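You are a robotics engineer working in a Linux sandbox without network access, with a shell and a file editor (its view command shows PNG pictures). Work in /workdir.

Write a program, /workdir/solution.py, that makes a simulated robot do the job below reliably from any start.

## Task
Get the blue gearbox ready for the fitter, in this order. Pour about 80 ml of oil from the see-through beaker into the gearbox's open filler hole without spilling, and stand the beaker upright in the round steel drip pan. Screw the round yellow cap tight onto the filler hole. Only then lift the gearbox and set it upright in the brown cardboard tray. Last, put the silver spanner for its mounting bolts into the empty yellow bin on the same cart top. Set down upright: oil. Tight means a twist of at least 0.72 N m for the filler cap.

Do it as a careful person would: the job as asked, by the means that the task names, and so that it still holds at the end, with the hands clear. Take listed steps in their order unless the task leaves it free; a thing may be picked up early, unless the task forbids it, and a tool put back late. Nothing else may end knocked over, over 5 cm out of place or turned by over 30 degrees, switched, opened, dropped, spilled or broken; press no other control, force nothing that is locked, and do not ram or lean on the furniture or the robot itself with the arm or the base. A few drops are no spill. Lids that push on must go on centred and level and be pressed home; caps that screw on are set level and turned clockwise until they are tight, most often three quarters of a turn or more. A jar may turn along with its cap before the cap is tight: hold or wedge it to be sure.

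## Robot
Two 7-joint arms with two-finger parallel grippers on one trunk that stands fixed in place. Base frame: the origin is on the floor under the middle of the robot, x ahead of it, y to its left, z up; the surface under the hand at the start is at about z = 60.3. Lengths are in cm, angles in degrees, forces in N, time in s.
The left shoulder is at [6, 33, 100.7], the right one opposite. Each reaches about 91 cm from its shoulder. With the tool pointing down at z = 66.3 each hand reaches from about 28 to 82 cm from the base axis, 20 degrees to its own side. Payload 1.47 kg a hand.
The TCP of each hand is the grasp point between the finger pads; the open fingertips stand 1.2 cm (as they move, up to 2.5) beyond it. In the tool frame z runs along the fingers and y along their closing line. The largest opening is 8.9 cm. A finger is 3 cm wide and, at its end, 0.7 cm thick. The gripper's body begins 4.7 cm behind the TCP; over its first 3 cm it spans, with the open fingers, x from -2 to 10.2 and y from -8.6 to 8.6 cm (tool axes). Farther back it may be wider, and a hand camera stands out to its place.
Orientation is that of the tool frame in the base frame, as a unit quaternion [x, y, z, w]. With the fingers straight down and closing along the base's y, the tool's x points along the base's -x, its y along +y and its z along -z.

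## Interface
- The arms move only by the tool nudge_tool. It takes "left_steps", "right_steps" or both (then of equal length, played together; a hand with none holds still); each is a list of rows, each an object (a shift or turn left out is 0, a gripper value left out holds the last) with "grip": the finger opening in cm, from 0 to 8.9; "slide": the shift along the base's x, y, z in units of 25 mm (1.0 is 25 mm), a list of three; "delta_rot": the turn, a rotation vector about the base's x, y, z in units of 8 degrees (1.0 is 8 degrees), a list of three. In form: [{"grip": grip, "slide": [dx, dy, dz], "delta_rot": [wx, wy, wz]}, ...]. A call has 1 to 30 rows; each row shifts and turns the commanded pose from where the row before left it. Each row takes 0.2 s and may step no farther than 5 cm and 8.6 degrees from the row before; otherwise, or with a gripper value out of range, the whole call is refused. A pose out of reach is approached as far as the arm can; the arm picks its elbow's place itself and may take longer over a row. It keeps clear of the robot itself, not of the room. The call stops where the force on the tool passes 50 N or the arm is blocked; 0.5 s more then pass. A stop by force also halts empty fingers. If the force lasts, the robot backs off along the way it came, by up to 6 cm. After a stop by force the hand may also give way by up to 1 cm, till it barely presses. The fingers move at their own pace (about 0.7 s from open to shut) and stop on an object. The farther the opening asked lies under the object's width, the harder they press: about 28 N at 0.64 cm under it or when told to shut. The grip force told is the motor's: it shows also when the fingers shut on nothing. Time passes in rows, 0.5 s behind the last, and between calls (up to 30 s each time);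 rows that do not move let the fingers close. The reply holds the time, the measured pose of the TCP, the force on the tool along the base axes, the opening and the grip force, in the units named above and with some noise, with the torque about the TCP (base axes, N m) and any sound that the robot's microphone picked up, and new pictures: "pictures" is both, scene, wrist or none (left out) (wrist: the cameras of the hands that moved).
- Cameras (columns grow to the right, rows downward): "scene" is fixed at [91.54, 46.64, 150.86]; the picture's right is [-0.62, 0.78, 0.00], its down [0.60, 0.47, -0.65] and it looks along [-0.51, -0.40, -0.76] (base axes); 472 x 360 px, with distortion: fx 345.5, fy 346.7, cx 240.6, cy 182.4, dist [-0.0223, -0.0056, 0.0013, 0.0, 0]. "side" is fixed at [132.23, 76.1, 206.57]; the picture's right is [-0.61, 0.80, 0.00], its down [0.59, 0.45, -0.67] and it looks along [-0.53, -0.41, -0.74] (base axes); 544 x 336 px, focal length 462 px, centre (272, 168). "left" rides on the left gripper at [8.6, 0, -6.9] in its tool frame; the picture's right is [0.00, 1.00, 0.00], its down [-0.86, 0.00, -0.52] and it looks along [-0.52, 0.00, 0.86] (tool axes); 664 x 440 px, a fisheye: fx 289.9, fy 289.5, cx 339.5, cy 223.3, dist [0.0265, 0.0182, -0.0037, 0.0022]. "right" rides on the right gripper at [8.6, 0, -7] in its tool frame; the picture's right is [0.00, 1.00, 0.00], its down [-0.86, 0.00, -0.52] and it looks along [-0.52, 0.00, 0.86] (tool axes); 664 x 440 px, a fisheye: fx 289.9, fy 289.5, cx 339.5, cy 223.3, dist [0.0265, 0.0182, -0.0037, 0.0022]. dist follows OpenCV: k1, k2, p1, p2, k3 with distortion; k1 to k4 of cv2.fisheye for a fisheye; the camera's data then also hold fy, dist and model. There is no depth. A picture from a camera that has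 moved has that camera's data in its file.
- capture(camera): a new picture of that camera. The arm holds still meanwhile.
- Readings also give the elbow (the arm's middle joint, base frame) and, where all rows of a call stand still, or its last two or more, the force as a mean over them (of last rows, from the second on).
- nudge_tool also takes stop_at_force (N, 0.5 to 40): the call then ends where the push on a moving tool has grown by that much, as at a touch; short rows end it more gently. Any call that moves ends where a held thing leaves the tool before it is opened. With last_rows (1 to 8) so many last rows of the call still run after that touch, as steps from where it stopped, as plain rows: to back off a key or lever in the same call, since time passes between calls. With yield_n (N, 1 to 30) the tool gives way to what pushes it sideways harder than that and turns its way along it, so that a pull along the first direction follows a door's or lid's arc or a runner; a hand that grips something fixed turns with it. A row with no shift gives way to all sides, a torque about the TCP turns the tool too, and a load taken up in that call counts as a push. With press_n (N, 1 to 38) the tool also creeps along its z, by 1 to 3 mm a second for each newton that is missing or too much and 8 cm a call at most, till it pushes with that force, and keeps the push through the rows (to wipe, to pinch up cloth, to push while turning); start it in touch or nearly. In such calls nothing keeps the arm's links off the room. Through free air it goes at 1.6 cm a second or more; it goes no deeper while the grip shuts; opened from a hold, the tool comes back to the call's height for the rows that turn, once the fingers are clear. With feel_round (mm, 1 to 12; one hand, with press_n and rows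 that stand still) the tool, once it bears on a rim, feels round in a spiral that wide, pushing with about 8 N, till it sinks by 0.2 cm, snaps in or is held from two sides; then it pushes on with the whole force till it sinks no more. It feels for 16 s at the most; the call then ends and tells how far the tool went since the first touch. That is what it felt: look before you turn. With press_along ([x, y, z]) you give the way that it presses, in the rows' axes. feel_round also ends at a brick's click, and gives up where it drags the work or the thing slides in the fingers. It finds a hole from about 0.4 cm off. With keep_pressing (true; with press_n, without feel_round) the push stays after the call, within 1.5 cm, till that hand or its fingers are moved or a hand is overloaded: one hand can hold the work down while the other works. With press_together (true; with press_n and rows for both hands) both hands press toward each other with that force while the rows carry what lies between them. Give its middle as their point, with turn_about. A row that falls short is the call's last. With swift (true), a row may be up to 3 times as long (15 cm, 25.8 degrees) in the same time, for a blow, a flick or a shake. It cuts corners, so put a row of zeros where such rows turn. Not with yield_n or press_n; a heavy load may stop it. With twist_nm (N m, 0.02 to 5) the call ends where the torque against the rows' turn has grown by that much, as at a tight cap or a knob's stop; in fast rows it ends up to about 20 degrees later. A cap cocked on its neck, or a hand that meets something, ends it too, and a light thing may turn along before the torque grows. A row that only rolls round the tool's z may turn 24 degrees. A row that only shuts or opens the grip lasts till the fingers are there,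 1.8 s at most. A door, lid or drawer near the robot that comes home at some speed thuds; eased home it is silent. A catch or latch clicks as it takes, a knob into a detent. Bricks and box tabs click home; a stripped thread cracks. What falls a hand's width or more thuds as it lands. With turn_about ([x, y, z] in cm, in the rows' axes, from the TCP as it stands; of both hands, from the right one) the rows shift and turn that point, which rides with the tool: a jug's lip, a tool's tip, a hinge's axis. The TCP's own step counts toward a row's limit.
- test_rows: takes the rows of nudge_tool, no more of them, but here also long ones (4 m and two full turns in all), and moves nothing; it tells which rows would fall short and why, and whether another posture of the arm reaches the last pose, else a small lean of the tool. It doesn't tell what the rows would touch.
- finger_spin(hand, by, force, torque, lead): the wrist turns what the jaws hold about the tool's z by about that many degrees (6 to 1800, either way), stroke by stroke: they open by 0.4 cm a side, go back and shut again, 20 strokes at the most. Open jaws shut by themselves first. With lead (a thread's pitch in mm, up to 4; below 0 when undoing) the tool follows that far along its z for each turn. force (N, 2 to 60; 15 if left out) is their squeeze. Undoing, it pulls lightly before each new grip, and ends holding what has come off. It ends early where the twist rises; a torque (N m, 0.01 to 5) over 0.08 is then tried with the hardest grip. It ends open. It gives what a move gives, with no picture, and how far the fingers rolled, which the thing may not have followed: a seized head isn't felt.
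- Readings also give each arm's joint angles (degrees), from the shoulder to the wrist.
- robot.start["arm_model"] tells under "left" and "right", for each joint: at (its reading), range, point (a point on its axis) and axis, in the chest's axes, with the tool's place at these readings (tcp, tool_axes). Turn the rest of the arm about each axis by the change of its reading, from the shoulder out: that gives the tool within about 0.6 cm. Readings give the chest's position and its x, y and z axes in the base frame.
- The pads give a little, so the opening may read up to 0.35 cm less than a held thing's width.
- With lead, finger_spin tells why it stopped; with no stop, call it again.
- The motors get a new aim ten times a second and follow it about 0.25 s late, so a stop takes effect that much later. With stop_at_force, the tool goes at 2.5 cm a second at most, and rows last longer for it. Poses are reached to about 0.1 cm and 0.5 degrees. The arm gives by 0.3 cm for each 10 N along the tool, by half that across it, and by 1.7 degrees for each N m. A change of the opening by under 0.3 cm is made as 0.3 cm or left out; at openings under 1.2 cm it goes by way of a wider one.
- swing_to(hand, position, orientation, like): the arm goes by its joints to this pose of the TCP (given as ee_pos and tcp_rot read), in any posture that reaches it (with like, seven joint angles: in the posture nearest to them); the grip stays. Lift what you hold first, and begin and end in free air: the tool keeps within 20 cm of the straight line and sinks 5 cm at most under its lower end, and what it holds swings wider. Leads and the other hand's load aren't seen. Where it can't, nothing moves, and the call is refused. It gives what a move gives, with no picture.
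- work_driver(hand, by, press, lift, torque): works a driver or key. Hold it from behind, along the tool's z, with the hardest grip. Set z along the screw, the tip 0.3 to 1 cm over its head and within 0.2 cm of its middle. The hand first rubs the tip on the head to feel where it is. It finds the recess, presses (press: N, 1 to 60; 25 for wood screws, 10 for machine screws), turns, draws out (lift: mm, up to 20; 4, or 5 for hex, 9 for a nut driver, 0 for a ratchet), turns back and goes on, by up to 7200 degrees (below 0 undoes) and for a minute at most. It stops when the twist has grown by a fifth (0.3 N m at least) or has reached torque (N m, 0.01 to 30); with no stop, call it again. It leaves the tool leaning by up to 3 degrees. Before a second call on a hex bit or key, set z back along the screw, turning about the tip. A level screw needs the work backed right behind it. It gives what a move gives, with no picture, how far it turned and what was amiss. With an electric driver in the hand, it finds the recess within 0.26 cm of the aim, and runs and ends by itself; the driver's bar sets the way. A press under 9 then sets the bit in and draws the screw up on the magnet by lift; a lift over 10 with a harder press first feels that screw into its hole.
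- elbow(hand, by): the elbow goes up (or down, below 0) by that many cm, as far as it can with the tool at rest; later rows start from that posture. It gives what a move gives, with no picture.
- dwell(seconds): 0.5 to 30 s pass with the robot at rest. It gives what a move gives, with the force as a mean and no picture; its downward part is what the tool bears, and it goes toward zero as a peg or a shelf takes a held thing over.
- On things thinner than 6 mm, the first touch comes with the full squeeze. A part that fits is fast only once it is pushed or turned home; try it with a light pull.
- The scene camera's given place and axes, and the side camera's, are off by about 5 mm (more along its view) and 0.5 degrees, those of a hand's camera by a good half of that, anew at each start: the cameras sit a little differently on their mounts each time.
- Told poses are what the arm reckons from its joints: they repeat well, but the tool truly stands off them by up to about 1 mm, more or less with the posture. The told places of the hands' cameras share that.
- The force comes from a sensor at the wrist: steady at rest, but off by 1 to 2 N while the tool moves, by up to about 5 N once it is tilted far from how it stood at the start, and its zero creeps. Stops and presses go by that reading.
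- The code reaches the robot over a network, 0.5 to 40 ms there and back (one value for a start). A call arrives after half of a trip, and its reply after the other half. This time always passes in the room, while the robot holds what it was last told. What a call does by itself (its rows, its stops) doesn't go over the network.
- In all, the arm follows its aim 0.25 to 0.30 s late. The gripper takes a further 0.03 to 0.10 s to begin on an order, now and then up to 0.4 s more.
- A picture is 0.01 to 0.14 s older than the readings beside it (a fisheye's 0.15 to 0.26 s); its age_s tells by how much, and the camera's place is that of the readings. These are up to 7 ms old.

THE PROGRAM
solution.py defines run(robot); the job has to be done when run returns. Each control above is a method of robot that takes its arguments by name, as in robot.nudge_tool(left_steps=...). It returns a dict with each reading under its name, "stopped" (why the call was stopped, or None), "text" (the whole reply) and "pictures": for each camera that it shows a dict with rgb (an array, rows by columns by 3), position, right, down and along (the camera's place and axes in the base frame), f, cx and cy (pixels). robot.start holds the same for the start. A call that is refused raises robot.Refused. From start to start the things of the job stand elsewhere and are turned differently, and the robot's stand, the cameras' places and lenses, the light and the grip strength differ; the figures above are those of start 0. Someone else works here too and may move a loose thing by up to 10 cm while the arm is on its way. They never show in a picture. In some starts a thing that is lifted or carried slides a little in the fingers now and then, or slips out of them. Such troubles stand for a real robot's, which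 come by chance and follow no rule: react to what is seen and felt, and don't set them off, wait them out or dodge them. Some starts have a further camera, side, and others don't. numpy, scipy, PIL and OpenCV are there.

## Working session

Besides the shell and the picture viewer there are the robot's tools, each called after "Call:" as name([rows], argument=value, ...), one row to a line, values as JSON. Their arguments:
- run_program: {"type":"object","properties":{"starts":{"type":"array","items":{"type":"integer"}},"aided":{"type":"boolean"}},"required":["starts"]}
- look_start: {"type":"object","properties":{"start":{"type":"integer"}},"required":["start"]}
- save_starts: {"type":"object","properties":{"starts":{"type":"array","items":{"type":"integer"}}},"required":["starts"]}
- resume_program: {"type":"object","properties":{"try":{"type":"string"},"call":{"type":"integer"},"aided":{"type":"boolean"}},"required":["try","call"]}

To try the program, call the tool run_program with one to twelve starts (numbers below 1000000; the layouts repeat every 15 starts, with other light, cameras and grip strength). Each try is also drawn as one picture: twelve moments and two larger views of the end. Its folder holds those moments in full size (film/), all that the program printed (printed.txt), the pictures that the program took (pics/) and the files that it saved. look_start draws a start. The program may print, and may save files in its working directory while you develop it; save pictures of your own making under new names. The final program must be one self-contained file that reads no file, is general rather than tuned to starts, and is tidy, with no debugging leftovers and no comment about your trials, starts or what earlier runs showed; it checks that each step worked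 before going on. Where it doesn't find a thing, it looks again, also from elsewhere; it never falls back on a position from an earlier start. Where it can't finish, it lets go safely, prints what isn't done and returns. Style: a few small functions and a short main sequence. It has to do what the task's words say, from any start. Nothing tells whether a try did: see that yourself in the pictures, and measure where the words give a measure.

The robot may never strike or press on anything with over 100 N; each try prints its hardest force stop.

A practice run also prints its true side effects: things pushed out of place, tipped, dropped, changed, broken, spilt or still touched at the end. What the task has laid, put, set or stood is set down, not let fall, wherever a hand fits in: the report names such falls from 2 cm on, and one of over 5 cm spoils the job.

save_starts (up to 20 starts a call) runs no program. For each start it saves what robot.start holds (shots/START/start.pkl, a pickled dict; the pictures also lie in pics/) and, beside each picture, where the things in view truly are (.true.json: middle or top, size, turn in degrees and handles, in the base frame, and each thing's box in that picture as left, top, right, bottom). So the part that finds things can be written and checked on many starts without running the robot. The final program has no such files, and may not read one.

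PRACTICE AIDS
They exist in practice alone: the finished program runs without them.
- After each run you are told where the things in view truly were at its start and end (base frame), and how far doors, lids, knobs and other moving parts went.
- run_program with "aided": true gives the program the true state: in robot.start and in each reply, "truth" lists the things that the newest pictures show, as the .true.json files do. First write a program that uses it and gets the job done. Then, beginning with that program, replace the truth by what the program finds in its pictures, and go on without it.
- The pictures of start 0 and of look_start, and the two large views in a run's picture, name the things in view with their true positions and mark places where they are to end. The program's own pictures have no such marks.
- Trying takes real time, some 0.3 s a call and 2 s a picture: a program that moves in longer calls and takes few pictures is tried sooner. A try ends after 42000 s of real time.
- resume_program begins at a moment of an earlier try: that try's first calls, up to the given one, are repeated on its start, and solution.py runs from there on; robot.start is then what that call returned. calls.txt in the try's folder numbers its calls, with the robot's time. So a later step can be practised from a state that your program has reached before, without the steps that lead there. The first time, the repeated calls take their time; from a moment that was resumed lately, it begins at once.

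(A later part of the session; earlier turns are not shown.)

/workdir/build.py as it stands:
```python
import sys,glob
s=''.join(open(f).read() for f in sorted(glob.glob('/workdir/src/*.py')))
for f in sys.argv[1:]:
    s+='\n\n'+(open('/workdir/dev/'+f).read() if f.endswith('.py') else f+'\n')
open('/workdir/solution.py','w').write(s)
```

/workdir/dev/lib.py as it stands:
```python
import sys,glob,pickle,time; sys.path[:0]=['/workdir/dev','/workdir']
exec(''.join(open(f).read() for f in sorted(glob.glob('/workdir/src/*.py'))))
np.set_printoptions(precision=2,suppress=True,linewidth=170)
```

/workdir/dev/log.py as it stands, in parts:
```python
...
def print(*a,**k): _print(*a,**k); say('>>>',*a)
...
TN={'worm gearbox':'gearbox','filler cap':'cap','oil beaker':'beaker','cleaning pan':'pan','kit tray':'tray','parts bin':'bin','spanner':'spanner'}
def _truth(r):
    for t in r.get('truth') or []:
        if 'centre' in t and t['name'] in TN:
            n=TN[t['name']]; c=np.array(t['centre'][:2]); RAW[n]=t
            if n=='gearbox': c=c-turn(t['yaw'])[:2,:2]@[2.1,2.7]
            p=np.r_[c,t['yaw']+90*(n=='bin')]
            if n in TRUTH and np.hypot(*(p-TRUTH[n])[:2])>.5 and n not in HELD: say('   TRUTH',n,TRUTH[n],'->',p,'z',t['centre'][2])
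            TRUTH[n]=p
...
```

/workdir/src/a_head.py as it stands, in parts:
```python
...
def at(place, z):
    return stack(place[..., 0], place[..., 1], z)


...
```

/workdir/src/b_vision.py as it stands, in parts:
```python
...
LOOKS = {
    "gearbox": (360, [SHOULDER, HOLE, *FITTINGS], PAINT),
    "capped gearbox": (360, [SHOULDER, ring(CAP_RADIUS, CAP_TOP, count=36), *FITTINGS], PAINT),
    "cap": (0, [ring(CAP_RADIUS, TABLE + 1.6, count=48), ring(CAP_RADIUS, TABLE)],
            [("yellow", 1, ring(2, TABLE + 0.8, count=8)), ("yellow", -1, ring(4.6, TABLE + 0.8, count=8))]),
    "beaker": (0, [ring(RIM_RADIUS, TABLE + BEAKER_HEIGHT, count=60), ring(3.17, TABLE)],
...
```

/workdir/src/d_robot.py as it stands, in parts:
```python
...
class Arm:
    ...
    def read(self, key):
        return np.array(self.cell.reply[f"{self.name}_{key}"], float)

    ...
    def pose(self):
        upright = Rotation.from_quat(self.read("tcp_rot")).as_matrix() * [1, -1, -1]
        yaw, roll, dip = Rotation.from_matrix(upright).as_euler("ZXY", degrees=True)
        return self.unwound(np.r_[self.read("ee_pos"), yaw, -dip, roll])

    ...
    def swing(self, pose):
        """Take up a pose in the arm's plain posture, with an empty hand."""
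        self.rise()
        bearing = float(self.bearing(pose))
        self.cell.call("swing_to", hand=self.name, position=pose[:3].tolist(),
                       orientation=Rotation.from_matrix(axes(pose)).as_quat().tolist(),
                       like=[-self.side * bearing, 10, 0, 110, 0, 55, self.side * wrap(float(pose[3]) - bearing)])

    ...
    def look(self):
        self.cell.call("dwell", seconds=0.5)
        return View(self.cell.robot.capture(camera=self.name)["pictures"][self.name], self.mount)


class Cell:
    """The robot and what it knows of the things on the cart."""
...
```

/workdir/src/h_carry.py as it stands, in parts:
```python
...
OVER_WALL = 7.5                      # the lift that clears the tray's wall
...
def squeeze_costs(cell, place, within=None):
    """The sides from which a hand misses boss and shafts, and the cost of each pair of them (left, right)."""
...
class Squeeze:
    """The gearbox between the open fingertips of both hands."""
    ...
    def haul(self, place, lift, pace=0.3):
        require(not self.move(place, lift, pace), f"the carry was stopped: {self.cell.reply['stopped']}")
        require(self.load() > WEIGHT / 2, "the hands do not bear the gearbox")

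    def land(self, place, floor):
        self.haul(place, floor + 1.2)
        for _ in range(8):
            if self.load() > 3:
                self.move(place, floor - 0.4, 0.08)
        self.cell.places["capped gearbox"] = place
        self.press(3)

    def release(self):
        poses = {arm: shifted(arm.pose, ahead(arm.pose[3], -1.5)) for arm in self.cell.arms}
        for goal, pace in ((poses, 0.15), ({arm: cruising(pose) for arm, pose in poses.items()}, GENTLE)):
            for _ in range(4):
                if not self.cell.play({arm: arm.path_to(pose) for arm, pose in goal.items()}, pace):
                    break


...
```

```bash
cd /workdir; cat dev/t_plan.py; export OMP_NUM_THREADS=1; time python3 dev/t_plan.py carry 2>&1 | cut -c1-250
```

```text
exec(open('/workdir/dev/lib.py').read())
T=pickle.load(open('/workdir/dev/truths.pkl','rb'))
class R: start={'chest position':[0,0,100.7]}
Arm.grip=lambda s,w:None
_c=cheapest; last=[]
def cheapest(c,w): last.append(round(float(c.min()),1)); return _c(c,w)
np.set_printoptions(precision=0)
for n,t in T.items():
    c=Cell(R); c.places={k:np.array(v) for k,v in t.items()}; c.places['bin'][2]+=90
    for k in ('cap','beaker','pan'): c.places[k][2]=0
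    out=[]; t0=time.time(); last.clear()
    def tr(f):
        try: return f()
        except Failed as e: return str(e)
    if 'oil' in sys.argv:
        out+=[tr(lambda:plan_beaker_grasp(c)[c.left][3]),tr(lambda:plan_pour(c,RIM_IN_HAND)),tr(lambda:plan_beaker_grasp(c,'pan')[c.left][3])]
    c.places['beaker']=c.places['pan']
    if 'cap' in sys.argv: out+=[tr(lambda:plan_from_above(c,'cap',62.6)[c.right][3]),tr(lambda:plan_from_above(c,'gearbox',73.6,STROKE)[c.right][3])]
    c.places['capped gearbox']=c.places.pop('gearbox'); del c.places['cap']
    if 'cap' in sys.argv: out+=[tr(lambda:{a.name:beside(p,c.places['capped gearbox'])[3:] for a,p in plan_tightening(c).items()})]
    if 'carry' in sys.argv:
        out+=[c.places['capped gearbox'],c.places['tray']]
        for i in range(3):
            r=tr(lambda:plan_slide(c)); out.append(r)
            if r is None or isinstance(r,str): break
            c.places['capped gearbox']=at(r,max(r[2],c.places['capped gearbox'][2]-STROKE))
        g=plan_goal(c,c.places['capped gearbox'][2])[0]
        r=tr(lambda:plan_squeeze(c))
        out+=['goal',g,'%.1f'%tray_room(c,g)]+([r] if isinstance(r,str) else [np.array([wrap(p[3]+180),wrap(p[3]+g[2]),a.spare_reach(beside(p,g)),a.spare_reach(cruising(beside(p,c.places['capped gearbox'])))]) for a,p in r.items()])
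        c.places['capped gearbox']=g
    else: c.places['capped gearbox']=c.places['tray']
    if 'spanner' in sys.argv: out+=[tr(lambda:plan_spanner(c))]
    print(n,round(time.time()-t0,1),last,*[str(o).replace('array','') for o in out])
0 1.4 [5.4, 1.6, 4.1] [  30.   -6. -124.] [67.  2. 85.] [  37.   -8. -275.] None goal [  69.   -0. -275.] 1.2 [  9. -86.   8.  37.] [-173.   92.    6.   40.]
1 1.3 [5.4, 2.2, 4.7] [ 45.  -5. 175.] [73. -2. 76.] [45. -5. 87.] None goal [74. -5. 87.] 1.0 [  9. -84.   3.  32.] [169.  76.   7.  38.]
2 0.9 [3.5, 6.0] [ 36. -12. -82.] [ 76. -10.  84.] None goal [ 74.  -9. -82.] 0.9 [-161.  -63.    7.   39.] [-9. 89.  3. 42.]
3 0.5 [1.6, 4.1] [36.  3. -1.] [ 65.   3. 180.] None goal [62.  0. -1.] 1.2 [ 88. -93.  12.  40.] [-89.  90.  13.  40.]
4 1.6 [5.4, 1.6, 4.1] [ 27.  -6. -18.] [ 73.  -8. -90.] [ 41.  -7. -90.] None goal [ 71.  -5. -90.] 1.3 [-173.  -83.    6.   36.] [ 0. 90.  6. 37.]
5 1.0 [7.1, 2.4, 4.9] [50. -4. 80.] [76.  2. 66.] [  50.    4. -103.] None goal [  75.    4. -103.] 1.0 [-149.  -72.    8.   35.] [ 0. 77.  5. 30.]
6 1.1 [8.8, 5.0, 7.5] [ 49.  -7. 165.] [ 81.   1. 179.] [ 49. -15.  10.] None goal [79. -1. 10.] 0.9 [112. -58.   6.  29.] [-116.   74.    3.   36.]
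7 1.5 [7.0, 2.7, 5.2] [  35.   -4. -170.] [ 77. -12. 103.] [  44.  -10. -448.] None goal [  75.  -11. -448.] 1.0 [-164.  -72.    4.   35.] [-9. 83.  4. 38.]
8 1.5 [5.6, 2.8, 5.3] [ 40. -20. -47.] [ 78.  -8. -90.] [ 40. -20. -90.] None goal [ 76.  -5. -90.] 1.3 [-164.  -74.    4.   30.] [-9. 81.  4. 40.]
9 0.9 [6.3, 1.6, 4.1] [  46.   -4. -177.] [ 67. -15. -87.] [  46.    4. -267.] None goal [  70.  -16. -267.] 1.2 [  9. -78.   5.  36.] [169.  82.   9.  32.]
10 1.3 [7.5, 4.3, 6.8] [ 38. -11.  56.] [  74.  -22. -176.] [ 41. -12.   4.] None goal [ 72. -25.   4.] 1.3 [112. -64.   1.  36.] [-98.  86.   5.  39.]
11 1.4 [5.0, 1.8, 4.3] [ 36. -16.   2.] [ 72.  -9. -99.] [ 39. -15. -88.] None goal [ 71.  -7. -88.] 1.0 [-176.  -84.    5.   32.] [-3. 89.  6. 39.]
12 1.7 [9.4, 5.6, 8.1] [ 42. -22. 179.] [ 82. -13. -90.] [  42.  -22. -101.] None goal [  80.  -11. -101.] 0.9 [-137.  -58.    2.   28.] [-3. 76.  2. 39.]
13 1.5 [6.5, 2.3, 4.8] [  34.   -4. -112.] [77.  6.  0.] [  42.   -6. -360.] None goal [  74.    4. -360.] 1.3 [100. -80.   6.  36.] [-101.   79.    5.   40.]
14 2.1 [6.6, 5.1, 2.2, 4.7] [  36.   -9. -127.] [76.  2. 93.] [  44.  -11. -447.] [  44.  -11. -447.] None goal [  74.    4. -447.] 1.2 [-176.  -83.    5.   31.] [-9. 84.  3. 37.]
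real	0m20.881s
user	0m18.869s
sys	0m1.082s
```

```bash
cd /workdir; cat > dev/base2.py <<'EOF'
def setup(robot):
    cell=Cell(robot); _truth(robot.start)
    cell.places={k:v.copy() for k,v in TRUTH.items()}
    for k in ('cap','beaker','pan'):
        if k in cell.places: cell.places[k][2]=0
    for a in cell.arms: a.swing(a.parked)
    return cell
def use_truth():
    global relocate,in_place
    def relocate(cell,name,views,lift=0):
        last=cell.places[name]; t=TRUTH[name.replace('capped ','')].copy()
        if not LOOKS[name][0]: t[2]=0
        cell.places[name]=t
        return np.hypot(*(last-t)[:2])>1.5
    def in_place(cell,name,views,lift=0):
        return not relocate(cell,name,views)
EOF
cat > dev/x2.py <<'EOF'
def trial(robot):
    global SQUEEZE, plan_goal
    cell=setup(robot); use_truth(); L,R=cell.arms
    r=robot.test_rows(left_steps=[{'slide':[8,0,0]},{'slide':[8,0,0]},{'slide':[8,0,0]},{'delta_rot':[0,0,20]}]); print({k:v for k,v in r.items() if k!='pictures'})
    r=robot.test_rows(left_steps=[{'slide':[2,0,0]}]); print(r['text'])
    cell.places['capped gearbox']=cell.places.pop('gearbox')
    def plan_goal(cell,yaw):
        g=at(cell.places['tray'],yaw); tray=cell.places.pop('tray'); c=squeeze_costs(cell,g-[2,0,0])[1]; cell.places['tray']=tray
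        return g,c*0.2
    for SQUEEZE in (18,24,32):
        s=Squeeze(cell); start=s.start; goal=plan_goal(cell,start[2])[0]
        def show(tag):
            L.look(); print(SQUEEZE,tag,'GB',TRUTH['gearbox'],RAW['gearbox']['centre'][2],'hands z',L.pose[2].round(1),R.pose[2].round(1),'Fz',L.read('force')[2],R.read('force')[2])
        try:
            s.haul(start,2.5,.1); show('up'); s.haul(start,OVER_WALL); show('high')
            for p in np.linspace(start,goal,5)[1:]: s.haul(p,OVER_WALL,.4); show(p)
            robot.capture(camera='scene')
            s.haul(start,OVER_WALL,.4); show('back'); s.land(start,0); show('landed')
        except Failed as e:
            print(e); show('fail'); break
        finally: s.release()
EOF
python3 build.py log.py base2.py x2.py
```

```text
(no output)
```

Call:
run_program(starts=[2,8], aided=true)

```text
start 2: the program ran to its end; ended at 7 s after 4 calls; force stops 0; side effects: none; picture: runs/016_start2/film.png
truly, at the start (base frame, cm): oil beaker middle [55.0, -3.4, 66.3], turned 110.0 degrees; worm gearbox middle [39.2, -13.6, 66.2], turned -82.0 degrees; wash beaker top [31.0, 27.6, 60.7], turned 129.0 degrees; kit tray top [76.0, -10.1, 60.7], turned 84.0 degrees; spanner middle [49.9, 19.3, 60.7], turned 60.0 degrees; parts bin middle [78.7, 22.4, 66.8], turned 1.0 degrees; filler cap middle [58.1, -28.0, 61.1], turned -90.0 degrees; cleaning pan middle [31.0, 27.6, 63.3], turned 129.0 degrees
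truly, at the end (base frame, cm): oil beaker middle [55.0, -3.4, 66.3], turned 110.0 degrees; worm gearbox middle [39.2, -13.6, 66.2], turned -82.0 degrees; wash beaker top [31.0, 27.6, 60.7], turned 129.0 degrees; kit tray top [76.0, -10.1, 60.7], turned 84.0 degrees; spanner middle [49.9, 19.3, 60.7], turned 60.0 degrees; parts bin middle [78.7, 22.4, 66.8], turned 1.0 degrees; cleaning pan middle [31.0, 27.6, 63.3], turned 129.0 degrees
{'stopped': None, 'text': 'left hand would fall short: row 2, 3, 4 (row 2: the arm is stretched; short by 9.2 cm and 0.0 degrees; no clear posture reaches the last pose from here)', 'left hand would fall short': 'row 2, 3, 4 (row 2: the arm is stretched; short by 9.2 cm and 0.0 degrees; no clear posture reaches the last pose from here)', 'truth': [{'name': 'oil beaker', 'centre': [55.0, -3.4, 66.3], 'size': [7.2, 6.8, 12.0], 'yaw': 110.0, 'tilt': 0, 'foot_top_z': [60.3, 72.3]}, {'name': 'worm gearbox', 'centre': [39.2, -13.6, 66.2], 'size': [21.0, 16.6, 11.8], 'yaw': -82.0, 'tilt': 0, 'foot_top_z': [60.3, 72.1]}, {'name': 'wash beaker', 'top': [31.0, 27.6, 60.7], 'size': [8.0, 8.0], 'yaw': 129.0}, {'name': 'kit tray', 'top': [76.0, -10.1, 60.7], 'size': [24.4, 18.4], 'yaw': 84.0}, {'name': 'spanner', 'centre': [49.9, 19.3, 60.7], 'size': [20.8, 3.2, 0.8], 'yaw': 60.0, 'tilt': 0, 'foot_top_z': [60.3, 61.1]}, {'name': 'parts bin', 'centre': [78.7, 22.4, 66.8], 'size': [20.0, 27.2, 13.0], 'yaw': 1.0, 'tilt': 0, 'foot_top_z': [60.3, 73.3]}, {'name': 'cleaning pan', 'centre': [31.0, 27.6, 63.3], 'size': [12.4, 11.8, 6.0], 'yaw': 129.0, 'tilt': 0, 'foot_top_z': [60.3, 66.3]}]}
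every row is in reach
lan_squeeze)
  File "solution.py", line 576, in approach
    poses = plan(cell)
  File "solution.py", line 1183, in _w
    o=f(*a,**k); say('  ',name.upper(),{x.name:p for x,p in o.items()} if isinstance(o,dict) else o); return o
  File "solution.py", line 918, in plan_squeeze
    sides, cost = squeeze_costs(cell, here, "tray" if tray_room(cell, here) > -2 else None)
                                                      ~~~~~~~~~^^^^^^^^^^^^
  File "solution.py", line 904, in tray_room
    return clearance(footprints(places) * [1, 1, 0], SOLIDS["tray"], cell.places["tray"], within=True)
                                                                     ~~~~~~~~~~~^^^^^^^^
KeyError: 'tray'

real 9 calls 2 pics 0

start 8: the program ran to its end; ended at 7 s after 4 calls; force stops 0; side effects: none; picture: runs/016_start8/film.png
truly, at the start (base frame, cm): oil beaker middle [65.4, 11.7, 66.3], turned 43.0 degrees; worm gearbox middle [43.4, -19.2, 66.2], turned -47.0 degrees; wash beaker top [33.8, 29.7, 60.7], turned -83.0 degrees; kit tray top [78.5, -8.0, 60.7], turned -90.0 degrees; spanner middle [45.9, 19.2, 60.7], turned 175.0 degrees; parts bin middle [76.9, 28.0, 66.8], turned -90.0 degrees; filler cap middle [61.5, -23.0, 61.1], turned -90.0 degrees; cleaning pan middle [33.8, 29.7, 63.3], turned -83.0 degrees
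truly, at the end (base frame, cm): oil beaker middle [65.4, 11.7, 66.3], turned 43.0 degrees; worm gearbox middle [43.4, -19.2, 66.2], turned -47.0 degrees; wash beaker top [33.8, 29.7, 60.7], turned -83.0 degrees; kit tray top [78.5, -8.0, 60.7], turned -90.0 degrees; spanner middle [45.9, 19.2, 60.7], turned 175.0 degrees; parts bin middle [76.9, 28.0, 66.8], turned -90.0 degrees; cleaning pan middle [33.8, 29.7, 63.3], turned -83.0 degrees
{'stopped': None, 'text': 'left hand would fall short: row 2, 3, 4 (row 2: the arm is stretched; short by 9.2 cm and 0.0 degrees; no clear posture reaches the last pose from here)', 'left hand would fall short': 'row 2, 3, 4 (row 2: the arm is stretched; short by 9.2 cm and 0.0 degrees; no clear posture reaches the last pose from here)', 'truth': [{'name': 'oil beaker', 'centre': [65.4, 11.7, 66.3], 'size': [7.2, 6.8, 12.0], 'yaw': 43.0, 'tilt': 0, 'foot_top_z': [60.3, 72.3]}, {'name': 'worm gearbox', 'centre': [43.4, -19.2, 66.2], 'size': [21.0, 16.6, 11.8], 'yaw': -47.0, 'tilt': 0, 'foot_top_z': [60.3, 72.1]}, {'name': 'wash beaker', 'top': [33.8, 29.7, 60.7], 'size': [8.0, 8.0], 'yaw': -83.0}, {'name': 'kit tray', 'top': [78.5, -8.0, 60.7], 'size': [24.4, 18.4], 'yaw': -90.0}, {'name': 'spanner', 'centre': [45.9, 19.2, 60.7], 'size': [20.8, 3.2, 0.8], 'yaw': 175.0, 'tilt': 0, 'foot_top_z': [60.3, 61.1]}, {'name': 'parts bin', 'centre': [76.9, 28.0, 66.8], 'size': [20.0, 27.2, 13.0], 'yaw': -90.0, 'tilt': 0, 'foot_top_z': [60.3, 73.3]}, {'name': 'cleaning pan', 'centre': [33.8, 29.7, 63.3], 'size': [12.4, 11.8, 6.0], 'yaw': -83.0, 'tilt': 0, 'foot_top_z': [60.3, 66.3]}]}
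every row is in reach
lan_squeeze)
  File "solution.py", line 576, in approach
    poses = plan(cell)
  File "solution.py", line 1183, in _w
    o=f(*a,**k); say('  ',name.upper(),{x.name:p for x,p in o.items()} if isinstance(o,dict) else o); return o
  File "solution.py", line 918, in plan_squeeze
    sides, cost = squeeze_costs(cell, here, "tray" if tray_room(cell, here) > -2 else None)
                                                      ~~~~~~~~~^^^^^^^^^^^^
  File "solution.py", line 904, in tray_room
    return clearance(footprints(places) * [1, 1, 0], SOLIDS["tray"], cell.places["tray"], within=True)
                                                                     ~~~~~~~~~~~^^^^^^^^
KeyError: 'tray'

real 9 calls 2 pics 0
```

```bash
cd /workdir; python3 - <<'EOF'
s=open('dev/log.py').read()
s=s.replace("""        if 'centre' in t and t['name'] in TN:
            n=TN[t['name']];""","""        if 'top' in t: t=dict(t,centre=t['top'],name={'wash beaker':'cleaning pan'}.get(t['name'],t['name']))
        if 'centre' in t and t['name'] in TN:
            n=TN[t['name']];""")
open('dev/log.py','w').write(s)
s=open('dev/x2.py').read()
s='\n'.join(l for l in s.split('\n') if 'test_rows' not in l)
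s=s.replace("RAW['gearbox']['centre'][2],","RAW['gearbox']['centre'][2],'tilt',RAW['gearbox']['tilt'],")
open('dev/x2.py','w').write(s)
EOF
python3 build.py log.py base2.py x2.py
```

```text
(no output)
```

Call:
run_program(starts=[2,8], aided=true)

```text
start 2: the program ran to its end; ended at 195 s after 154 calls; force stops 0; side effects: kit tray was pushed out of place; picture: runs/017_start2/film.png
truly, at the start (base frame, cm): oil beaker middle [55.0, -3.4, 66.3], turned 110.0 degrees; worm gearbox middle [39.2, -13.6, 66.2], turned -82.0 degrees; wash beaker top [31.0, 27.6, 60.7], turned 129.0 degrees; kit tray top [76.0, -10.1, 60.7], turned 84.0 degrees; spanner middle [49.9, 19.3, 60.7], turned 60.0 degrees; parts bin middle [78.7, 22.4, 66.8], turned 1.0 degrees; filler cap middle [58.1, -28.0, 61.1], turned -90.0 degrees; cleaning pan middle [31.0, 27.6, 63.3], turned 129.0 degrees
truly, at the end (base frame, cm): oil beaker middle [74.4, 4.0, 66.3], turned 133.0 degrees; worm gearbox middle [80.4, -11.3, 68.4], turned -77.0 degrees; wash beaker top [31.0, 27.6, 60.7], turned 129.0 degrees; kit tray top [82.5, -10.5, 60.7], turned 61.0 degrees; spanner middle [49.9, 19.3, 60.7], turned 60.0 degrees; parts bin middle [78.7, 22.4, 66.8], turned 1.0 degrees; kit tray middle [82.5, -10.5, 62.8], turned 61.0 degrees; filler cap middle [58.1, -28.0, 61.1], turned -90.0 degrees; tool cart first drawer middle [66.2, 2.0, 47.5], slid to 0.0 (shut 0.0, open 46.0)
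truly, parts that move: tool cart first drawer slides from 0 (shut) to 460 (open) mm: 0 at the start, 0 to 0 on the way, 0 at the end; tool cart second drawer slides from 0 (shut) to 460 (open) mm: 0 at the start, 0 to 0 on the way, 0 at the end
18 up GB [ 36.23 -11.4  -82.  ] 67.8 tilt 0 hands z 68.8 69.2 Fz -7.8 -14.5
18 high GB [ 36.33 -11.6  -82.  ] 73.3 tilt 3 hands z 74.5 74.8 Fz -8.9 -13.8
18 [ 46.18 -11.45 -82.  ] GB [ 46.23 -11.4  -82.  ] 73.2 tilt 4 hands z 74.5 74.7 Fz -8.2 -14.3
18 [ 56.12 -11.   -82.  ] GB [ 56.13 -10.9  -82.  ] 73.1 tilt 5 hands z 74.5 74.6 Fz -8.8 -13.4
18 [ 66.06 -10.55 -82.  ] GB [ 66.13 -10.4  -82.  ] 73.0 tilt 5 hands z 74.5 74.6 Fz -8.5 -13.8
18 [ 76.  -10.1 -82. ] GB [ 76.03  -9.9  -82.  ] 72.9 tilt 6 hands z 74.3 74.5 Fz -8.4 -13.7
18 back GB [ 36.1  -11.25 -81.  ] 73.7 tilt 5 hands z 75.1 75.3 Fz -7.7 -14.7
18 landed GB [ 36.3  -11.75 -81.  ] 66.2 tilt 0 hands z 67.3 67.3 Fz -4.3 0.9
24 up GB [ 36.3  -11.45 -81.  ] 68.0 tilt 3 hands z 68.7 69.1 Fz -6.5 -15.7
24 high GB [ 36.4  -11.55 -81.  ] 73.7 tilt 1 hands z 74.5 74.8 Fz -8.3 -14.1
24 [ 46.23 -11.34 -81.  ] GB [ 46.4  -11.45 -81.  ] 73.5 tilt 1 hands z 74.6 74.6 Fz -8.2 -13.8
24 [ 56.15 -10.92 -81.  ] GB [ 56.3  -11.05 -81.  ] 73.4 tilt 2 hands z 74.5 74.6 Fz -8.0 -14.4
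24 [ 66.08 -10.51 -81.  ] GB [ 66.1  -10.55 -81.  ] 73.3 tilt 2 hands z 74.4 74.5 Fz -7.6 -14.7
24 [ 76.  -10.1 -81. ] GB [ 76.03  -9.9  -82.  ] 73.2 tilt 2 hands z 74.3 74.4 Fz -7.5 -14.4
24 back GB [ 36.3  -10.85 -81.  ] 74.0 tilt 3 hands z 75.2 75.2 Fz -7.7 -14.3
24 landed GB [ 36.38 -11.6  -80.  ] 66.2 tilt 0 hands z 67.5 67.2 Fz -4.3 1.9
32 up GB [ 36.48 -11.2  -80.  ] 68.0 tilt 4 hands z 68.6 69.1 Fz -3.8 -18.2
32 high GB [ 36.48 -11.5  -80.  ] 73.7 tilt 3 hands z 74.4 74.7 Fz -7.7 -14.4
32 [ 46.28 -11.23 -80.  ] GB [ 46.38 -11.4  -80.  ] 73.6 tilt 1 hands z 74.5 74.7 Fz -8.6 -13.2
32 [ 56.19 -10.85 -80.  ] GB [ 56.38 -11.   -80.  ] 73.6 tilt 0 hands z 74.5 74.6 Fz -8.6 -13.1
32 [ 66.09 -10.48 -80.  ] GB [ 66.18 -10.7  -80.  ] 73.5 tilt 1 hands z 74.4 74.6 Fz -8.8 -13.4
the carry was stopped: stopped in row 9 (right hand): the arm was blocked (hand on something outside); the commanded pose is now the measured one
32 fail GB [ 77.3   -9.86 -77.  ] 68.4 tilt 21 hands z 73.8 74.1 Fz -0.5 -3.2
real 489 calls 152 pics 46

start 8: the program ran to its end; ended at 7 s after 2 calls; force stops 0; side effects: none; picture: runs/017_start8/film.png
truly, at the start (base frame, cm): oil beaker middle [65.4, 11.7, 66.3], turned 43.0 degrees; worm gearbox middle [43.4, -19.2, 66.2], turned -47.0 degrees; wash beaker top [33.8, 29.7, 60.7], turned -83.0 degrees; kit tray top [78.5, -8.0, 60.7], turned -90.0 degrees; spanner middle [45.9, 19.2, 60.7], turned 175.0 degrees; parts bin middle [76.9, 28.0, 66.8], turned -90.0 degrees; filler cap middle [61.5, -23.0, 61.1], turned -90.0 degrees; cleaning pan middle [33.8, 29.7, 63.3], turned -83.0 degrees
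truly, at the end (base frame, cm): oil beaker middle [65.4, 11.7, 66.3], turned 43.0 degrees; worm gearbox middle [43.4, -19.2, 66.2], turned -47.0 degrees; wash beaker top [33.8, 29.7, 60.7], turned -83.0 degrees; kit tray top [78.5, -8.0, 60.7], turned -90.0 degrees; spanner middle [45.9, 19.2, 60.7], turned 175.0 degrees; parts bin middle [76.9, 28.0, 66.8], turned -90.0 degrees; cleaning pan middle [33.8, 29.7, 63.3], turned -83.0 degrees
pper(),{x.name:p for x,p in o.items()} if isinstance(o,dict) else o); return o
  File "solution.py", line 919, in plan_squeeze
    pair = cheapest(cost + plan_goal(cell, here[2])[1], "carry the gearbox")
  File "solution.py", line 1188, in cheapest
    def cheapest(c,w): say(f'   cost {c.min():.1f} {w}'); return _cheapest(c,w)
                                                                 ~~~~~~~~~^^^^^
  File "solution.py", line 350, in cheapest
    require(cost.min() < 20, f"there is no room to {what}")
    ~~~~~~~^^^^^^^^^^^^^^^^^^^^^^^^^^^^^^^^^^^^^^^^^^^^^^^^
  File "solution.py", line 29, in require
    raise Failed(complaint)
<run_path>.Failed: there is no room to carry the gearbox

real 9 calls 2 pics 0
```

```bash
cd /workdir; for s in 0 1 2 4 5 6 7 9 10 11 12 14; do echo "== $s"; grep "take_up/grip" runs/015_start$s/log.txt | sed -E 's/.*(pour_oil|fit_cap).* (w[0-9.]+ g[0-9.]+).*/\1 \2/' | tr '\n' ';'; echo; grep "FIND_RIM\|MEASURE_OIL" runs/015_start$s/log.txt | sed -E 's/ +/ /g; s/array//; s/np.float64//' | tr '\n' ';' | cut -c1-700; echo; done
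```

```text
== 0
pour_oil w6.96 g25.1;fit_cap w6.36 g28.0;fit_cap w6.32 g27.8;fit_cap w6.36 g27.3;fit_cap w6.32 g28.2;
 FIND_RIM [0.52 0.04 2.86]; MEASURE_OIL ((193.68726341408797), ([0.52, 0.04, 2.86])); FIND_RIM [ 0.88 -0.07 2.01]; FIND_RIM [ 1.12 -0.05 2.16]; MEASURE_OIL ((152.70517615700192), ([ 1.12, -0.05, 2.16])); FIND_RIM [1.08 0.08 2.45]; FIND_RIM [ 1.12 -0.05 2.17]; MEASURE_OIL ((150.17980994813158), ([ 1.12, -0.05, 2.17])); FIND_RIM [ 1.02 -0.03 1.94]; FIND_RIM [ 1.05 -0.03 1.93]; MEASURE_OIL ((125.1574339570721), ([ 1.05, -0.03, 1.93])); FIND_RIM [ 1.03 -0.02 1.94]; FIND_RIM [ 1.16 -0.07 2. ]; MEASURE_OIL ((89.61660840105608), ([ 1.16, -0.07, 2. ])); FIND_RIM [ 1.18 -0.06 2.04];

== 1
pour_oil w6.88 g22.8;fit_cap w6.35 g28.2;
 FIND_RIM [0.52 0. 2.78]; MEASURE_OIL ((173.06029788600054), ([0.52, 0. , 2.78])); FIND_RIM [0.41 0.03 3.13]; FIND_RIM [ 0.56 -0.01 2.8 ]; MEASURE_OIL ((109.11728934290456), ([ 0.56, -0.01, 2.8 ])); FIND_RIM [ 0.49 -0.02 2.74]; FIND_RIM [ 0.53 -0.03 2.77]; MEASURE_OIL ((99.33380142960729), ([ 0.53, -0.03, 2.77])); FIND_RIM [ 0.48 -0.13 2.99]; FIND_RIM [ 0.51 -0.03 2.79]; MEASURE_OIL ((95.68209724577775), ([ 0.51, -0.03, 2.79])); FIND_RIM [ 0.54 -0.05 2.79];

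== 2
pour_oil w6.71 g22.0;fit_cap w6.32 g27.9;fit_cap w6.37 g28.0;fit_cap w6.37 g27.8;fit_cap w6.37 g27.6;
 FIND_RIM [ 0.52 -0.03 2.71]; MEASURE_OIL ((159.03705892985863), ([ 0.52, -0.03, 2.71])); FIND_RIM [0.51 0.05 2.78]; FIND_RIM [ 0.57 -0. 2.71]; MEASURE_OIL ((83.57692775071881), ([ 0.57, -0. , 2.71])); FIND_RIM [0.57 0.01 2.71];

== 4
pour_oil w6.92 g23.8;pour_oil w6.77 g20.6;pour_oil w6.88 g24.1;pour_oil w7.0 g28.1;
 FIND_RIM [ 0.53 -0. 2.82]; MEASURE_OIL ((166.6702053108665), ([ 0.53, -0. , 2.82])); FIND_RIM [ 0.52 -0.02 2.76]; MEASURE_OIL ((167.94610269356198), ([ 0.52, -0.02, 2.76])); FIND_RIM [ 0.49 -0.02 2.77]; MEASURE_OIL ((167.94610269356198), ([ 0.49, -0.02, 2.77])); FIND_RIM [ 0.44 -0.01 2.86]; MEASURE_OIL ((170.50107827500028), ([ 0.44, -0.01, 2.86])); FIND_RIM [0.33 0.02 2.86]; MEASURE_OIL ((174.3415003056485), ([0.33, 0.02, 2.86])); FIND_RIM [0.36 0.07 2.87]; MEASURE_OIL ((170.50107827500028), ([0.36, 0.07, 2.87])); FIND_RIM [0.32 0.04 2.86]; FIND_RIM [0.34 0.04 2.87]; MEASURE_OIL ((93.25280119476419), ([0.34, 0.04, 2.87])); FIND_RIM [0.31 0.03 2.84]; FIND_RIM [0.38 0.02 2.86]; MEASURE_OIL (

== 5
pour_oil w6.96 g25.4;pour_oil w6.84 g27.3;fit_cap w6.39 g27.7;fit_cap w6.36 g28.0;fit_cap w6.39 g28.7;fit_cap w6.36 g27.1;
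 FIND_RIM [0.44 0.01 2.91]; MEASURE_OIL ((142.62899194935548), ([0.44, 0.01, 2.91])); FIND_RIM [ 0.41 -0.03 2.86]; FIND_RIM [0.42 0.03 2.9 ]; MEASURE_OIL ((65.61218343495283), ([0.42, 0.03, 2.9 ])); FIND_RIM [0.48 0.01 2.77]; MEASURE_OIL ((69.18666158681103), ([0.48, 0.01, 2.77])); FIND_RIM [ 0.48 -0.01 2.68]; FIND_RIM [ 0.49 -0.02 2.74]; MEASURE_OIL ((63.234316252147565), ([ 0.49, -0.02, 2.74])); FIND_RIM [ 0.61 -0.01 2.77];

== 6
pour_oil w6.96 g25.9;pour_oil w6.96 g25.7;pour_oil w6.77 g19.4;pour_oil w6.96 g25.0;
 FIND_RIM [ 0.48 -0.06 2.79]; MEASURE_OIL ((208.02693200300544), ([ 0.48, -0.06, 2.79])); FIND_RIM [0.88 0.1 2.89]; FIND_RIM [1.01 0.03 2.66]; MEASURE_OIL ((189.798917354804), ([1.01, 0.03, 2.66])); FIND_RIM [0.99 0.12 2.96]; FIND_RIM [1.02 0.02 2.65]; MEASURE_OIL ((180.763456194361), ([1.02, 0.02, 2.65])); FIND_RIM [0.87 0.03 2.57]; FIND_RIM [0.9 0.01 2.53]; MEASURE_OIL ((137.61614517537953), ([0.9 , 0.01, 2.53])); FIND_RIM [ 0.91 -0.01 2.5 ]; MEASURE_OIL ((143.88483079089696), ([ 0.91, -0.01, 2.5 ])); FIND_RIM [ 0.83 -0. 2.47]; MEASURE_OIL ((135.11602076655763), ([ 0.83, -0. , 2.47])); FIND_RIM [ 0.59 -0.04 2.74]; MEASURE_OIL ((133.8675317624012), ([ 0.59, -0.04, 2.74])); FIND_RIM [ 0.56 -

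== 7
pour_oil w6.88 g23.3;fit_cap w6.37 g27.8;fit_cap w6.37 g27.4;fit_cap w6.33 g28.1;fit_cap w6.33 g28.3;
 FIND_RIM [ 0.46 -0.05 2.76]; MEASURE_OIL ((145.1417213741071), ([ 0.46, -0.05, 2.76])); FIND_RIM [0.36 0.03 2.79]; FIND_RIM [0.42 0.06 2.77]; MEASURE_OIL ((72.77036318124584), ([0.42, 0.06, 2.77])); FIND_RIM [0.42 0.01 2.74]; FIND_RIM [0.41 0.04 2.76]; MEASURE_OIL ((72.77036318124584), ([0.41, 0.04, 2.76])); FIND_RIM [ 0.37 -0.06 2.95]; FIND_RIM [0.41 0.03 2.77]; MEASURE_OIL ((69.18666158681103), ([0.41, 0.03, 2.77])); FIND_RIM [ 0.39 -0.06 2.76];

== 9
pour_oil w7.06 g27.6;fit_cap w6.4 g28.1;fit_cap w6.4 g27.9;fit_cap w6.32 g26.7;fit_cap w6.36 g27.5;
 FIND_RIM [ 0.73 -0.03 2.74]; MEASURE_OIL ((164.12158915539842), ([ 0.73, -0.03, 2.74])); FIND_RIM [0.71 0.05 2.74]; FIND_RIM [0.74 0.06 2.76]; MEASURE_OIL ((83.57692775071881), ([0.74, 0.06, 2.76])); FIND_RIM [0.72 0.07 2.74];

== 10
pour_oil w6.88 g20.3;fit_cap w6.37 g24.7;fit_cap w6.33 g24.7;fit_cap w6.33 g24.4;fit_cap w6.33 g24.9;
 FIND_RIM [0.65 0.04 2.7 ]; MEASURE_OIL ((167.94610269356198), ([0.65, 0.04, 2.7 ])); FIND_RIM [0.65 0.02 2.66]; FIND_RIM [ 0.66 -0.03 2.71]; MEASURE_OIL ((79.96548435012878), ([ 0.66, -0.03, 2.71])); FIND_RIM [ 0.6 -0.07 2.49];

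== 11
pour_oil w7.08 g27.8;pour_oil w7.03 g28.1;pour_oil w6.91 g24.7;pour_oil w6.84 g22.0;
 FIND_RIM [ 0.48 -0.02 2.75]; MEASURE_OIL ((164.12158915539842), ([ 0.48, -0.02, 2.75])); FIND_RIM [ 0.5 -0.01 2.82]; MEASURE_OIL ((165.3953676118869), ([ 0.5 , -0.01, 2.82])); FIND_RIM [ 0.41 -0.04 2.82]; MEASURE_OIL ((161.57720820499543), ([ 0.41, -0.04, 2.82])); FIND_RIM [ 0.53 -0.03 2.79]; MEASURE_OIL ((164.12158915539842), ([ 0.53, -0.03, 2.79]));

== 12
pour_oil w6.76 g19.4;pour_oil w6.72 g18.8;pour_oil w6.72 g19.4;pour_oil w6.72 g16.7;
 FIND_RIM [0.51 0.03 2.94]; MEASURE_OIL ((167.94610269356198), ([0.51, 0.03, 2.94])); FIND_RIM [0.44 0.06 2.82]; MEASURE_OIL ((166.6702053108665), ([0.44, 0.06, 2.82])); FIND_RIM [0.46 0.06 2.79]; MEASURE_OIL ((165.3953676118869), ([0.46, 0.06, 2.79])); FIND_RIM [0.48 0.03 2.86]; MEASURE_OIL ((161.57720820499543), ([0.48, 0.03, 2.86]));

== 14
pour_oil w7.04 g27.3;pour_oil w7.04 g28.4;pour_oil w6.99 g26.4;fit_cap w6.37 g27.9;fit_cap w6.39 g28.0;fit_cap w6.37 g27.4;fit_cap w6.39 g27.9;
 FIND_RIM [0.55 0.01 2.78]; MEASURE_OIL ((152.70517615700192), ([0.55, 0.01, 2.78])); FIND_RIM [ 0.47 -0.12 2.99]; FIND_RIM [ 0.56 -0. 2.83]; MEASURE_OIL ((79.96548435012878), ([ 0.56, -0. , 2.83])); FIND_RIM [0.49 0.02 2.8 ]; FIND_RIM [ 0.44 -0. 2.9 ]; MEASURE_OIL ((72.77036318124584), ([ 0.44, -0. , 2.9 ])); FIND_RIM [0.36 0.04 2.9 ];
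```

```bash
cd /workdir; grep -n "pour_oil\|FIND_RIM\|MEASURE\|PLAN_POUR\|>>>" runs/015_start0/log.txt | grep -v "FIT " | cut -c1-260 | sed -n 8,50p
```

```text
37:  REFINE beaker pour_oil/approach/in_place/refine v17 z70 err [0.05 0.02 0.  ] share 0.70
38:#58 t100 r1 pour_oil/approach  | L2 [48.8 -0.4 69.4 -20.4 45.4 0.1] F[-0.2 0.2 0.6] T[0.02 0.03 0.02] w8.88 g0.1 q[-95 -60 138 134 -3 -39 54]
39:#59 t101 r2 pour_oil/take_up/grip  | L1 [48.8 -0.4 69.4 -20.4 45.4 0.2] F[-0.2 0.4 0.3] T[0.03 -0.06 0.0] w6.96 g25.1 q[-95 -60 138 134 -3 -39 54]
40:#60 t102 r3 pour_oil/take_up  | L4 [48.8 -0.3 71.4 -20.4 45.4 0.1] F[-0.2 0.7 -2.0] T[-0.04 0.01 -0.02] w6.96 g25.2 q[-94 -56 136 136 -5 -38 53]
41:#61 t105 r6 pour_oil/take_up/rise  | L10 [48.7 -0.4 86.4 -20.4 45.4 0.1] F[-0.3 0.4 -2.2] T[-0.02 -0.01 0.0] w6.96 g24.6 q[-77 -28 116 144 -11 -19 43]
42:#62 t107 r5 pour_oil/measure_oil dwell | L0 [48.8 -0.4 86.3 -20.4 45.4 0.1] F[-0.2 0.5 -2.3] T[-0.04 -0.02 -0.01] w6.96 g25.1 q[-77 -28 116 144 -11 -19 43] | R0 [42.0 -45.0 100.0 -0.0 0.0 0.0] F[0.2 0.0 0.4] T[0.0 0.03 -0.01] w8.88 g0.0 q[-18 -18 -1 130 0 6
44:   FIND_RIM [0.52 0.04 2.86]
45:   MEASURE_OIL (np.float64(193.68726341408797), array([0.52, 0.04, 2.86]))
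47:   PLAN_POUR 250
48:#65 t113 r85 pour_oil/pour/peek/travel  | L18 [46.7 -3.4 86.4 -65.0 45.1 -0.0] F[-0.1 0.6 -2.3] T[-0.01 0.0 0.03] w6.84 g22.5 q[-125 -27 144 127 -76 -42 50]
49:#66 t118 r9 pour_oil/pour/peek/travel  | L18 [44.5 -6.4 86.3 -109.5 44.7 -0.1] F[0.0 0.2 -2.4] T[0.02 0.03 0.04] w6.84 g22.4 q[-135 -51 148 85 -104 -74 53]
50:  FIND gearbox pour_oil/pour/peek/relocate/find v19 z86 err [-0.13 -0.1  -1.04] sure 1.79 (0.4s)
51:#69 t122 r20 pour_oil/pour/travel  | L10 [31.2 -1.8 86.2 -110.3 45.0 -0.1] F[0.2 0.3 -2.3] T[0.03 0.05 0.01] w6.76 g26.2 q[-127 -28 148 127 -104 -62 34]
52:#70 t126 r306 pour_oil/pour/lean_to  | L22 [31.4 -1.1 76.3 -110.0 -5.1 0.1] F[0.3 0.1 -2.1] T[-0.11 0.08 0.0] w6.76 g26.0 q[-90 -49 129 102 -139 -53 91]
54:   FIND_RIM [ 0.88 -0.07  2.01]
55:  REFINE gearbox pour_oil/pour/in_place/refine v20 z76 err [-0.04 -0.02 -0.81] share 0.65
56:#73 t132 r410 pour_oil/pour/lean_to  | L18 [31.4 -1.7 77.1 -109.8 -14.6 -0.2] F[0.2 0.2 -2.0] T[-0.13 0.06 -0.01] w6.76 g26.2 q[-87 -57 126 92 -144 -61 101]
57:#74 t136 r548 pour_oil/pour/lean_to  | L18 [31.2 -2.2 77.1 -110.1 -24.6 -0.1] F[0.3 0.1 -1.8] T[-0.13 0.08 0.0] w6.76 g26.1 q[-85 -66 123 81 -147 -70 108]
58:#75 t142 r981 pour_oil/pour dwell | L0 [31.2 -2.2 77.2 -110.1 -24.6 -0.1] F[0.2 0.1 -1.6] T[-0.13 0.06 -0.01] w6.76 g26.1 q[-85 -66 123 81 -147 -70 108] | R0 [42.0 -45.0 100.0 -0.0 0.0 0.0] F[0.1 -0.1 0.3] T[0.02 0.03 -0.01] w8.88 g0.0 q[-18 -18 -1 130 0 68
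59:#76 t145 r303 pour_oil/pour/lean_to  | L10 [31.4 -1.4 77.0 -110.0 -5.6 0.0] F[0.1 0.1 -1.7] T[-0.09 0.04 0.0] w6.76 g26.1 q[-90 -49 129 100 -140 -54 93]
60:#77 t150 r189 pour_oil/pour/lean_to  | L21 [31.5 -1.3 84.0 -110.0 44.9 -0.0] F[0.2 0.3 -2.0] T[0.03 0.04 0.03] w6.76 g25.6 q[-130 -30 150 128 -102 -62 30]
61:#78 t152 r5 pour_oil/measure_oil dwell | L0 [31.5 -1.3 84.0 -110.1 44.7 -0.0] F[0.2 0.4 -1.8] T[0.03 0.03 0.03] w6.76 g25.3 q[-130 -30 150 128 -102 -62 30] | R0 [42.0 -45.0 100.0 -0.0 0.0 0.0] F[-0.1 -0.1 0.3] T[0.01 -0.01 -0.01] w8.88 g0.1 q[-18 -18 -1 130
63:   FIND_RIM [ 1.12 -0.05  2.16]
64:   MEASURE_OIL (np.float64(152.70517615700192), array([ 1.12, -0.05,  2.16]))
66:   PLAN_POUR 250
67:#81 t155 r5 pour_oil/pour/peek/travel/rise  | L2 [31.4 -1.3 86.3 -110.1 44.7 -0.0] F[0.1 0.5 -2.1] T[-0.01 0.04 0.04] w6.76 g26.3 q[-128 -27 148 127 -105 -62 34]
68:#82 t158 r22 pour_oil/pour/peek/travel  | L10 [44.8 -5.9 86.2 -110.0 45.4 0.1] F[0.1 0.3 -1.8] T[0.04 0.02 0.03] w6.76 g26.2 q[-137 -51 150 85 -105 -75 52]
69:  FIND gearbox pour_oil/pour/peek/relocate/find v22 z86 err [-0.16 -0.12  1.05] sure 1.85 (0.5s)
70:#85 t162 r26 pour_oil/pour/travel  | L10 [31.4 -1.1 86.3 -110.0 45.2 -0.1] F[0.3 0.6 -1.8] T[0.02 0.05 0.02] w6.76 g26.2 q[-129 -27 148 128 -104 -62 34]
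71:#86 t167 r293 pour_oil/pour/lean_to  | L24 [31.3 -1.6 77.2 -110.0 -11.0 -0.0] F[0.3 0.2 -2.0] T[-0.11 0.07 0.0] w6.76 g25.8 q[-88 -53 128 96 -144 -58 98]
73:   FIND_RIM [1.08 0.08 2.45]
74:  REFINE gearbox pour_oil/pour/in_place/refine v23 z77 err [-0.05 -0.03 -0.51] share 0.65
75:#89 t174 r345 pour_oil/pour/lean_to  | L24 [31.1 -1.7 77.2 -110.1 -24.5 0.1] F[0.3 0.0 -1.6] T[-0.11 0.07 0.0] w6.76 g26.2 q[-85 -65 124 83 -149 -69 109]
76:#90 t180 r431 pour_oil/pour dwell | L0 [31.1 -1.7 77.2 -110.1 -24.5 0.1] F[0.3 0.1 -1.4] T[-0.14 0.08 0.0] w6.76 g25.9 q[-85 -65 124 83 -149 -69 109] | R0 [42.0 -45.0 100.0 -0.0 0.0 0.0] F[0.1 -0.2 0.0] T[0.04 0.0 0.0] w8.88 g0.0 q[-18 -18 -1 130 0 68 -18]
77:#91 t182 r107 pour_oil/pour/lean_to  | L7 [31.4 -1.2 77.0 -110.2 -10.9 0.3] F[0.2 0.1 -1.5] T[-0.1 0.07 0.01] w6.76 g26.0 q[-88 -52 128 97 -144 -56 99]
78:#92 t188 r181 pour_oil/pour/lean_to  | L23 [31.4 -1.0 83.6 -109.9 45.0 -0.2] F[0.3 0.5 -2.0] T[-0.01 0.06 0.02] w6.76 g26.0 q[-130 -31 150 129 -101 -62 29]
79:#93 t190 r7 pour_oil/measure_oil dwell | L0 [31.4 -1.0 83.6 -109.9 45.0 -0.2] F[0.2 0.4 -1.6] T[0.05 0.03 0.03] w6.76 g26.0 q[-130 -31 150 129 -101 -62 29] | R0 [42.0 -45.0 100.0 0.0 0.0 0.0] F[-0.2 -0.1 0.4] T[0.02 -0.04 0.0] w8.88 g0.1 q[-18 -18 -1 130 0 
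81:   FIND_RIM [ 1.12 -0.05  2.17]
82:   MEASURE_OIL (np.float64(150.17980994813158), array([ 1.12, -0.05,  2.17]))
84:   PLAN_POUR 250
85:#96 t193 r4 pour_oil/pour/peek/travel/rise  | L2 [31.4 -1.0 86.3 -109.9 45.0 -0.2] F[0.3 0.4 -1.8] T[0.03 0.05 0.01] w6.76 g26.0 q[-127 -27 147 128 -104 -63 34]
86:#97 t196 r29 pour_oil/pour/peek/travel  | L10 [44.7 -5.9 86.2 -110.1 45.1 0.0] F[0.0 0.5 -1.9] T[0.0 0.02 0.05] w6.76 g26.0 q[-136 -51 148 85 -104 -75 52]
87:  FIND gearbox pour_oil/pour/peek/relocate/find v25 z86 err [-0.15 -0.11  1.08] sure 1.89 (0.5s)
```

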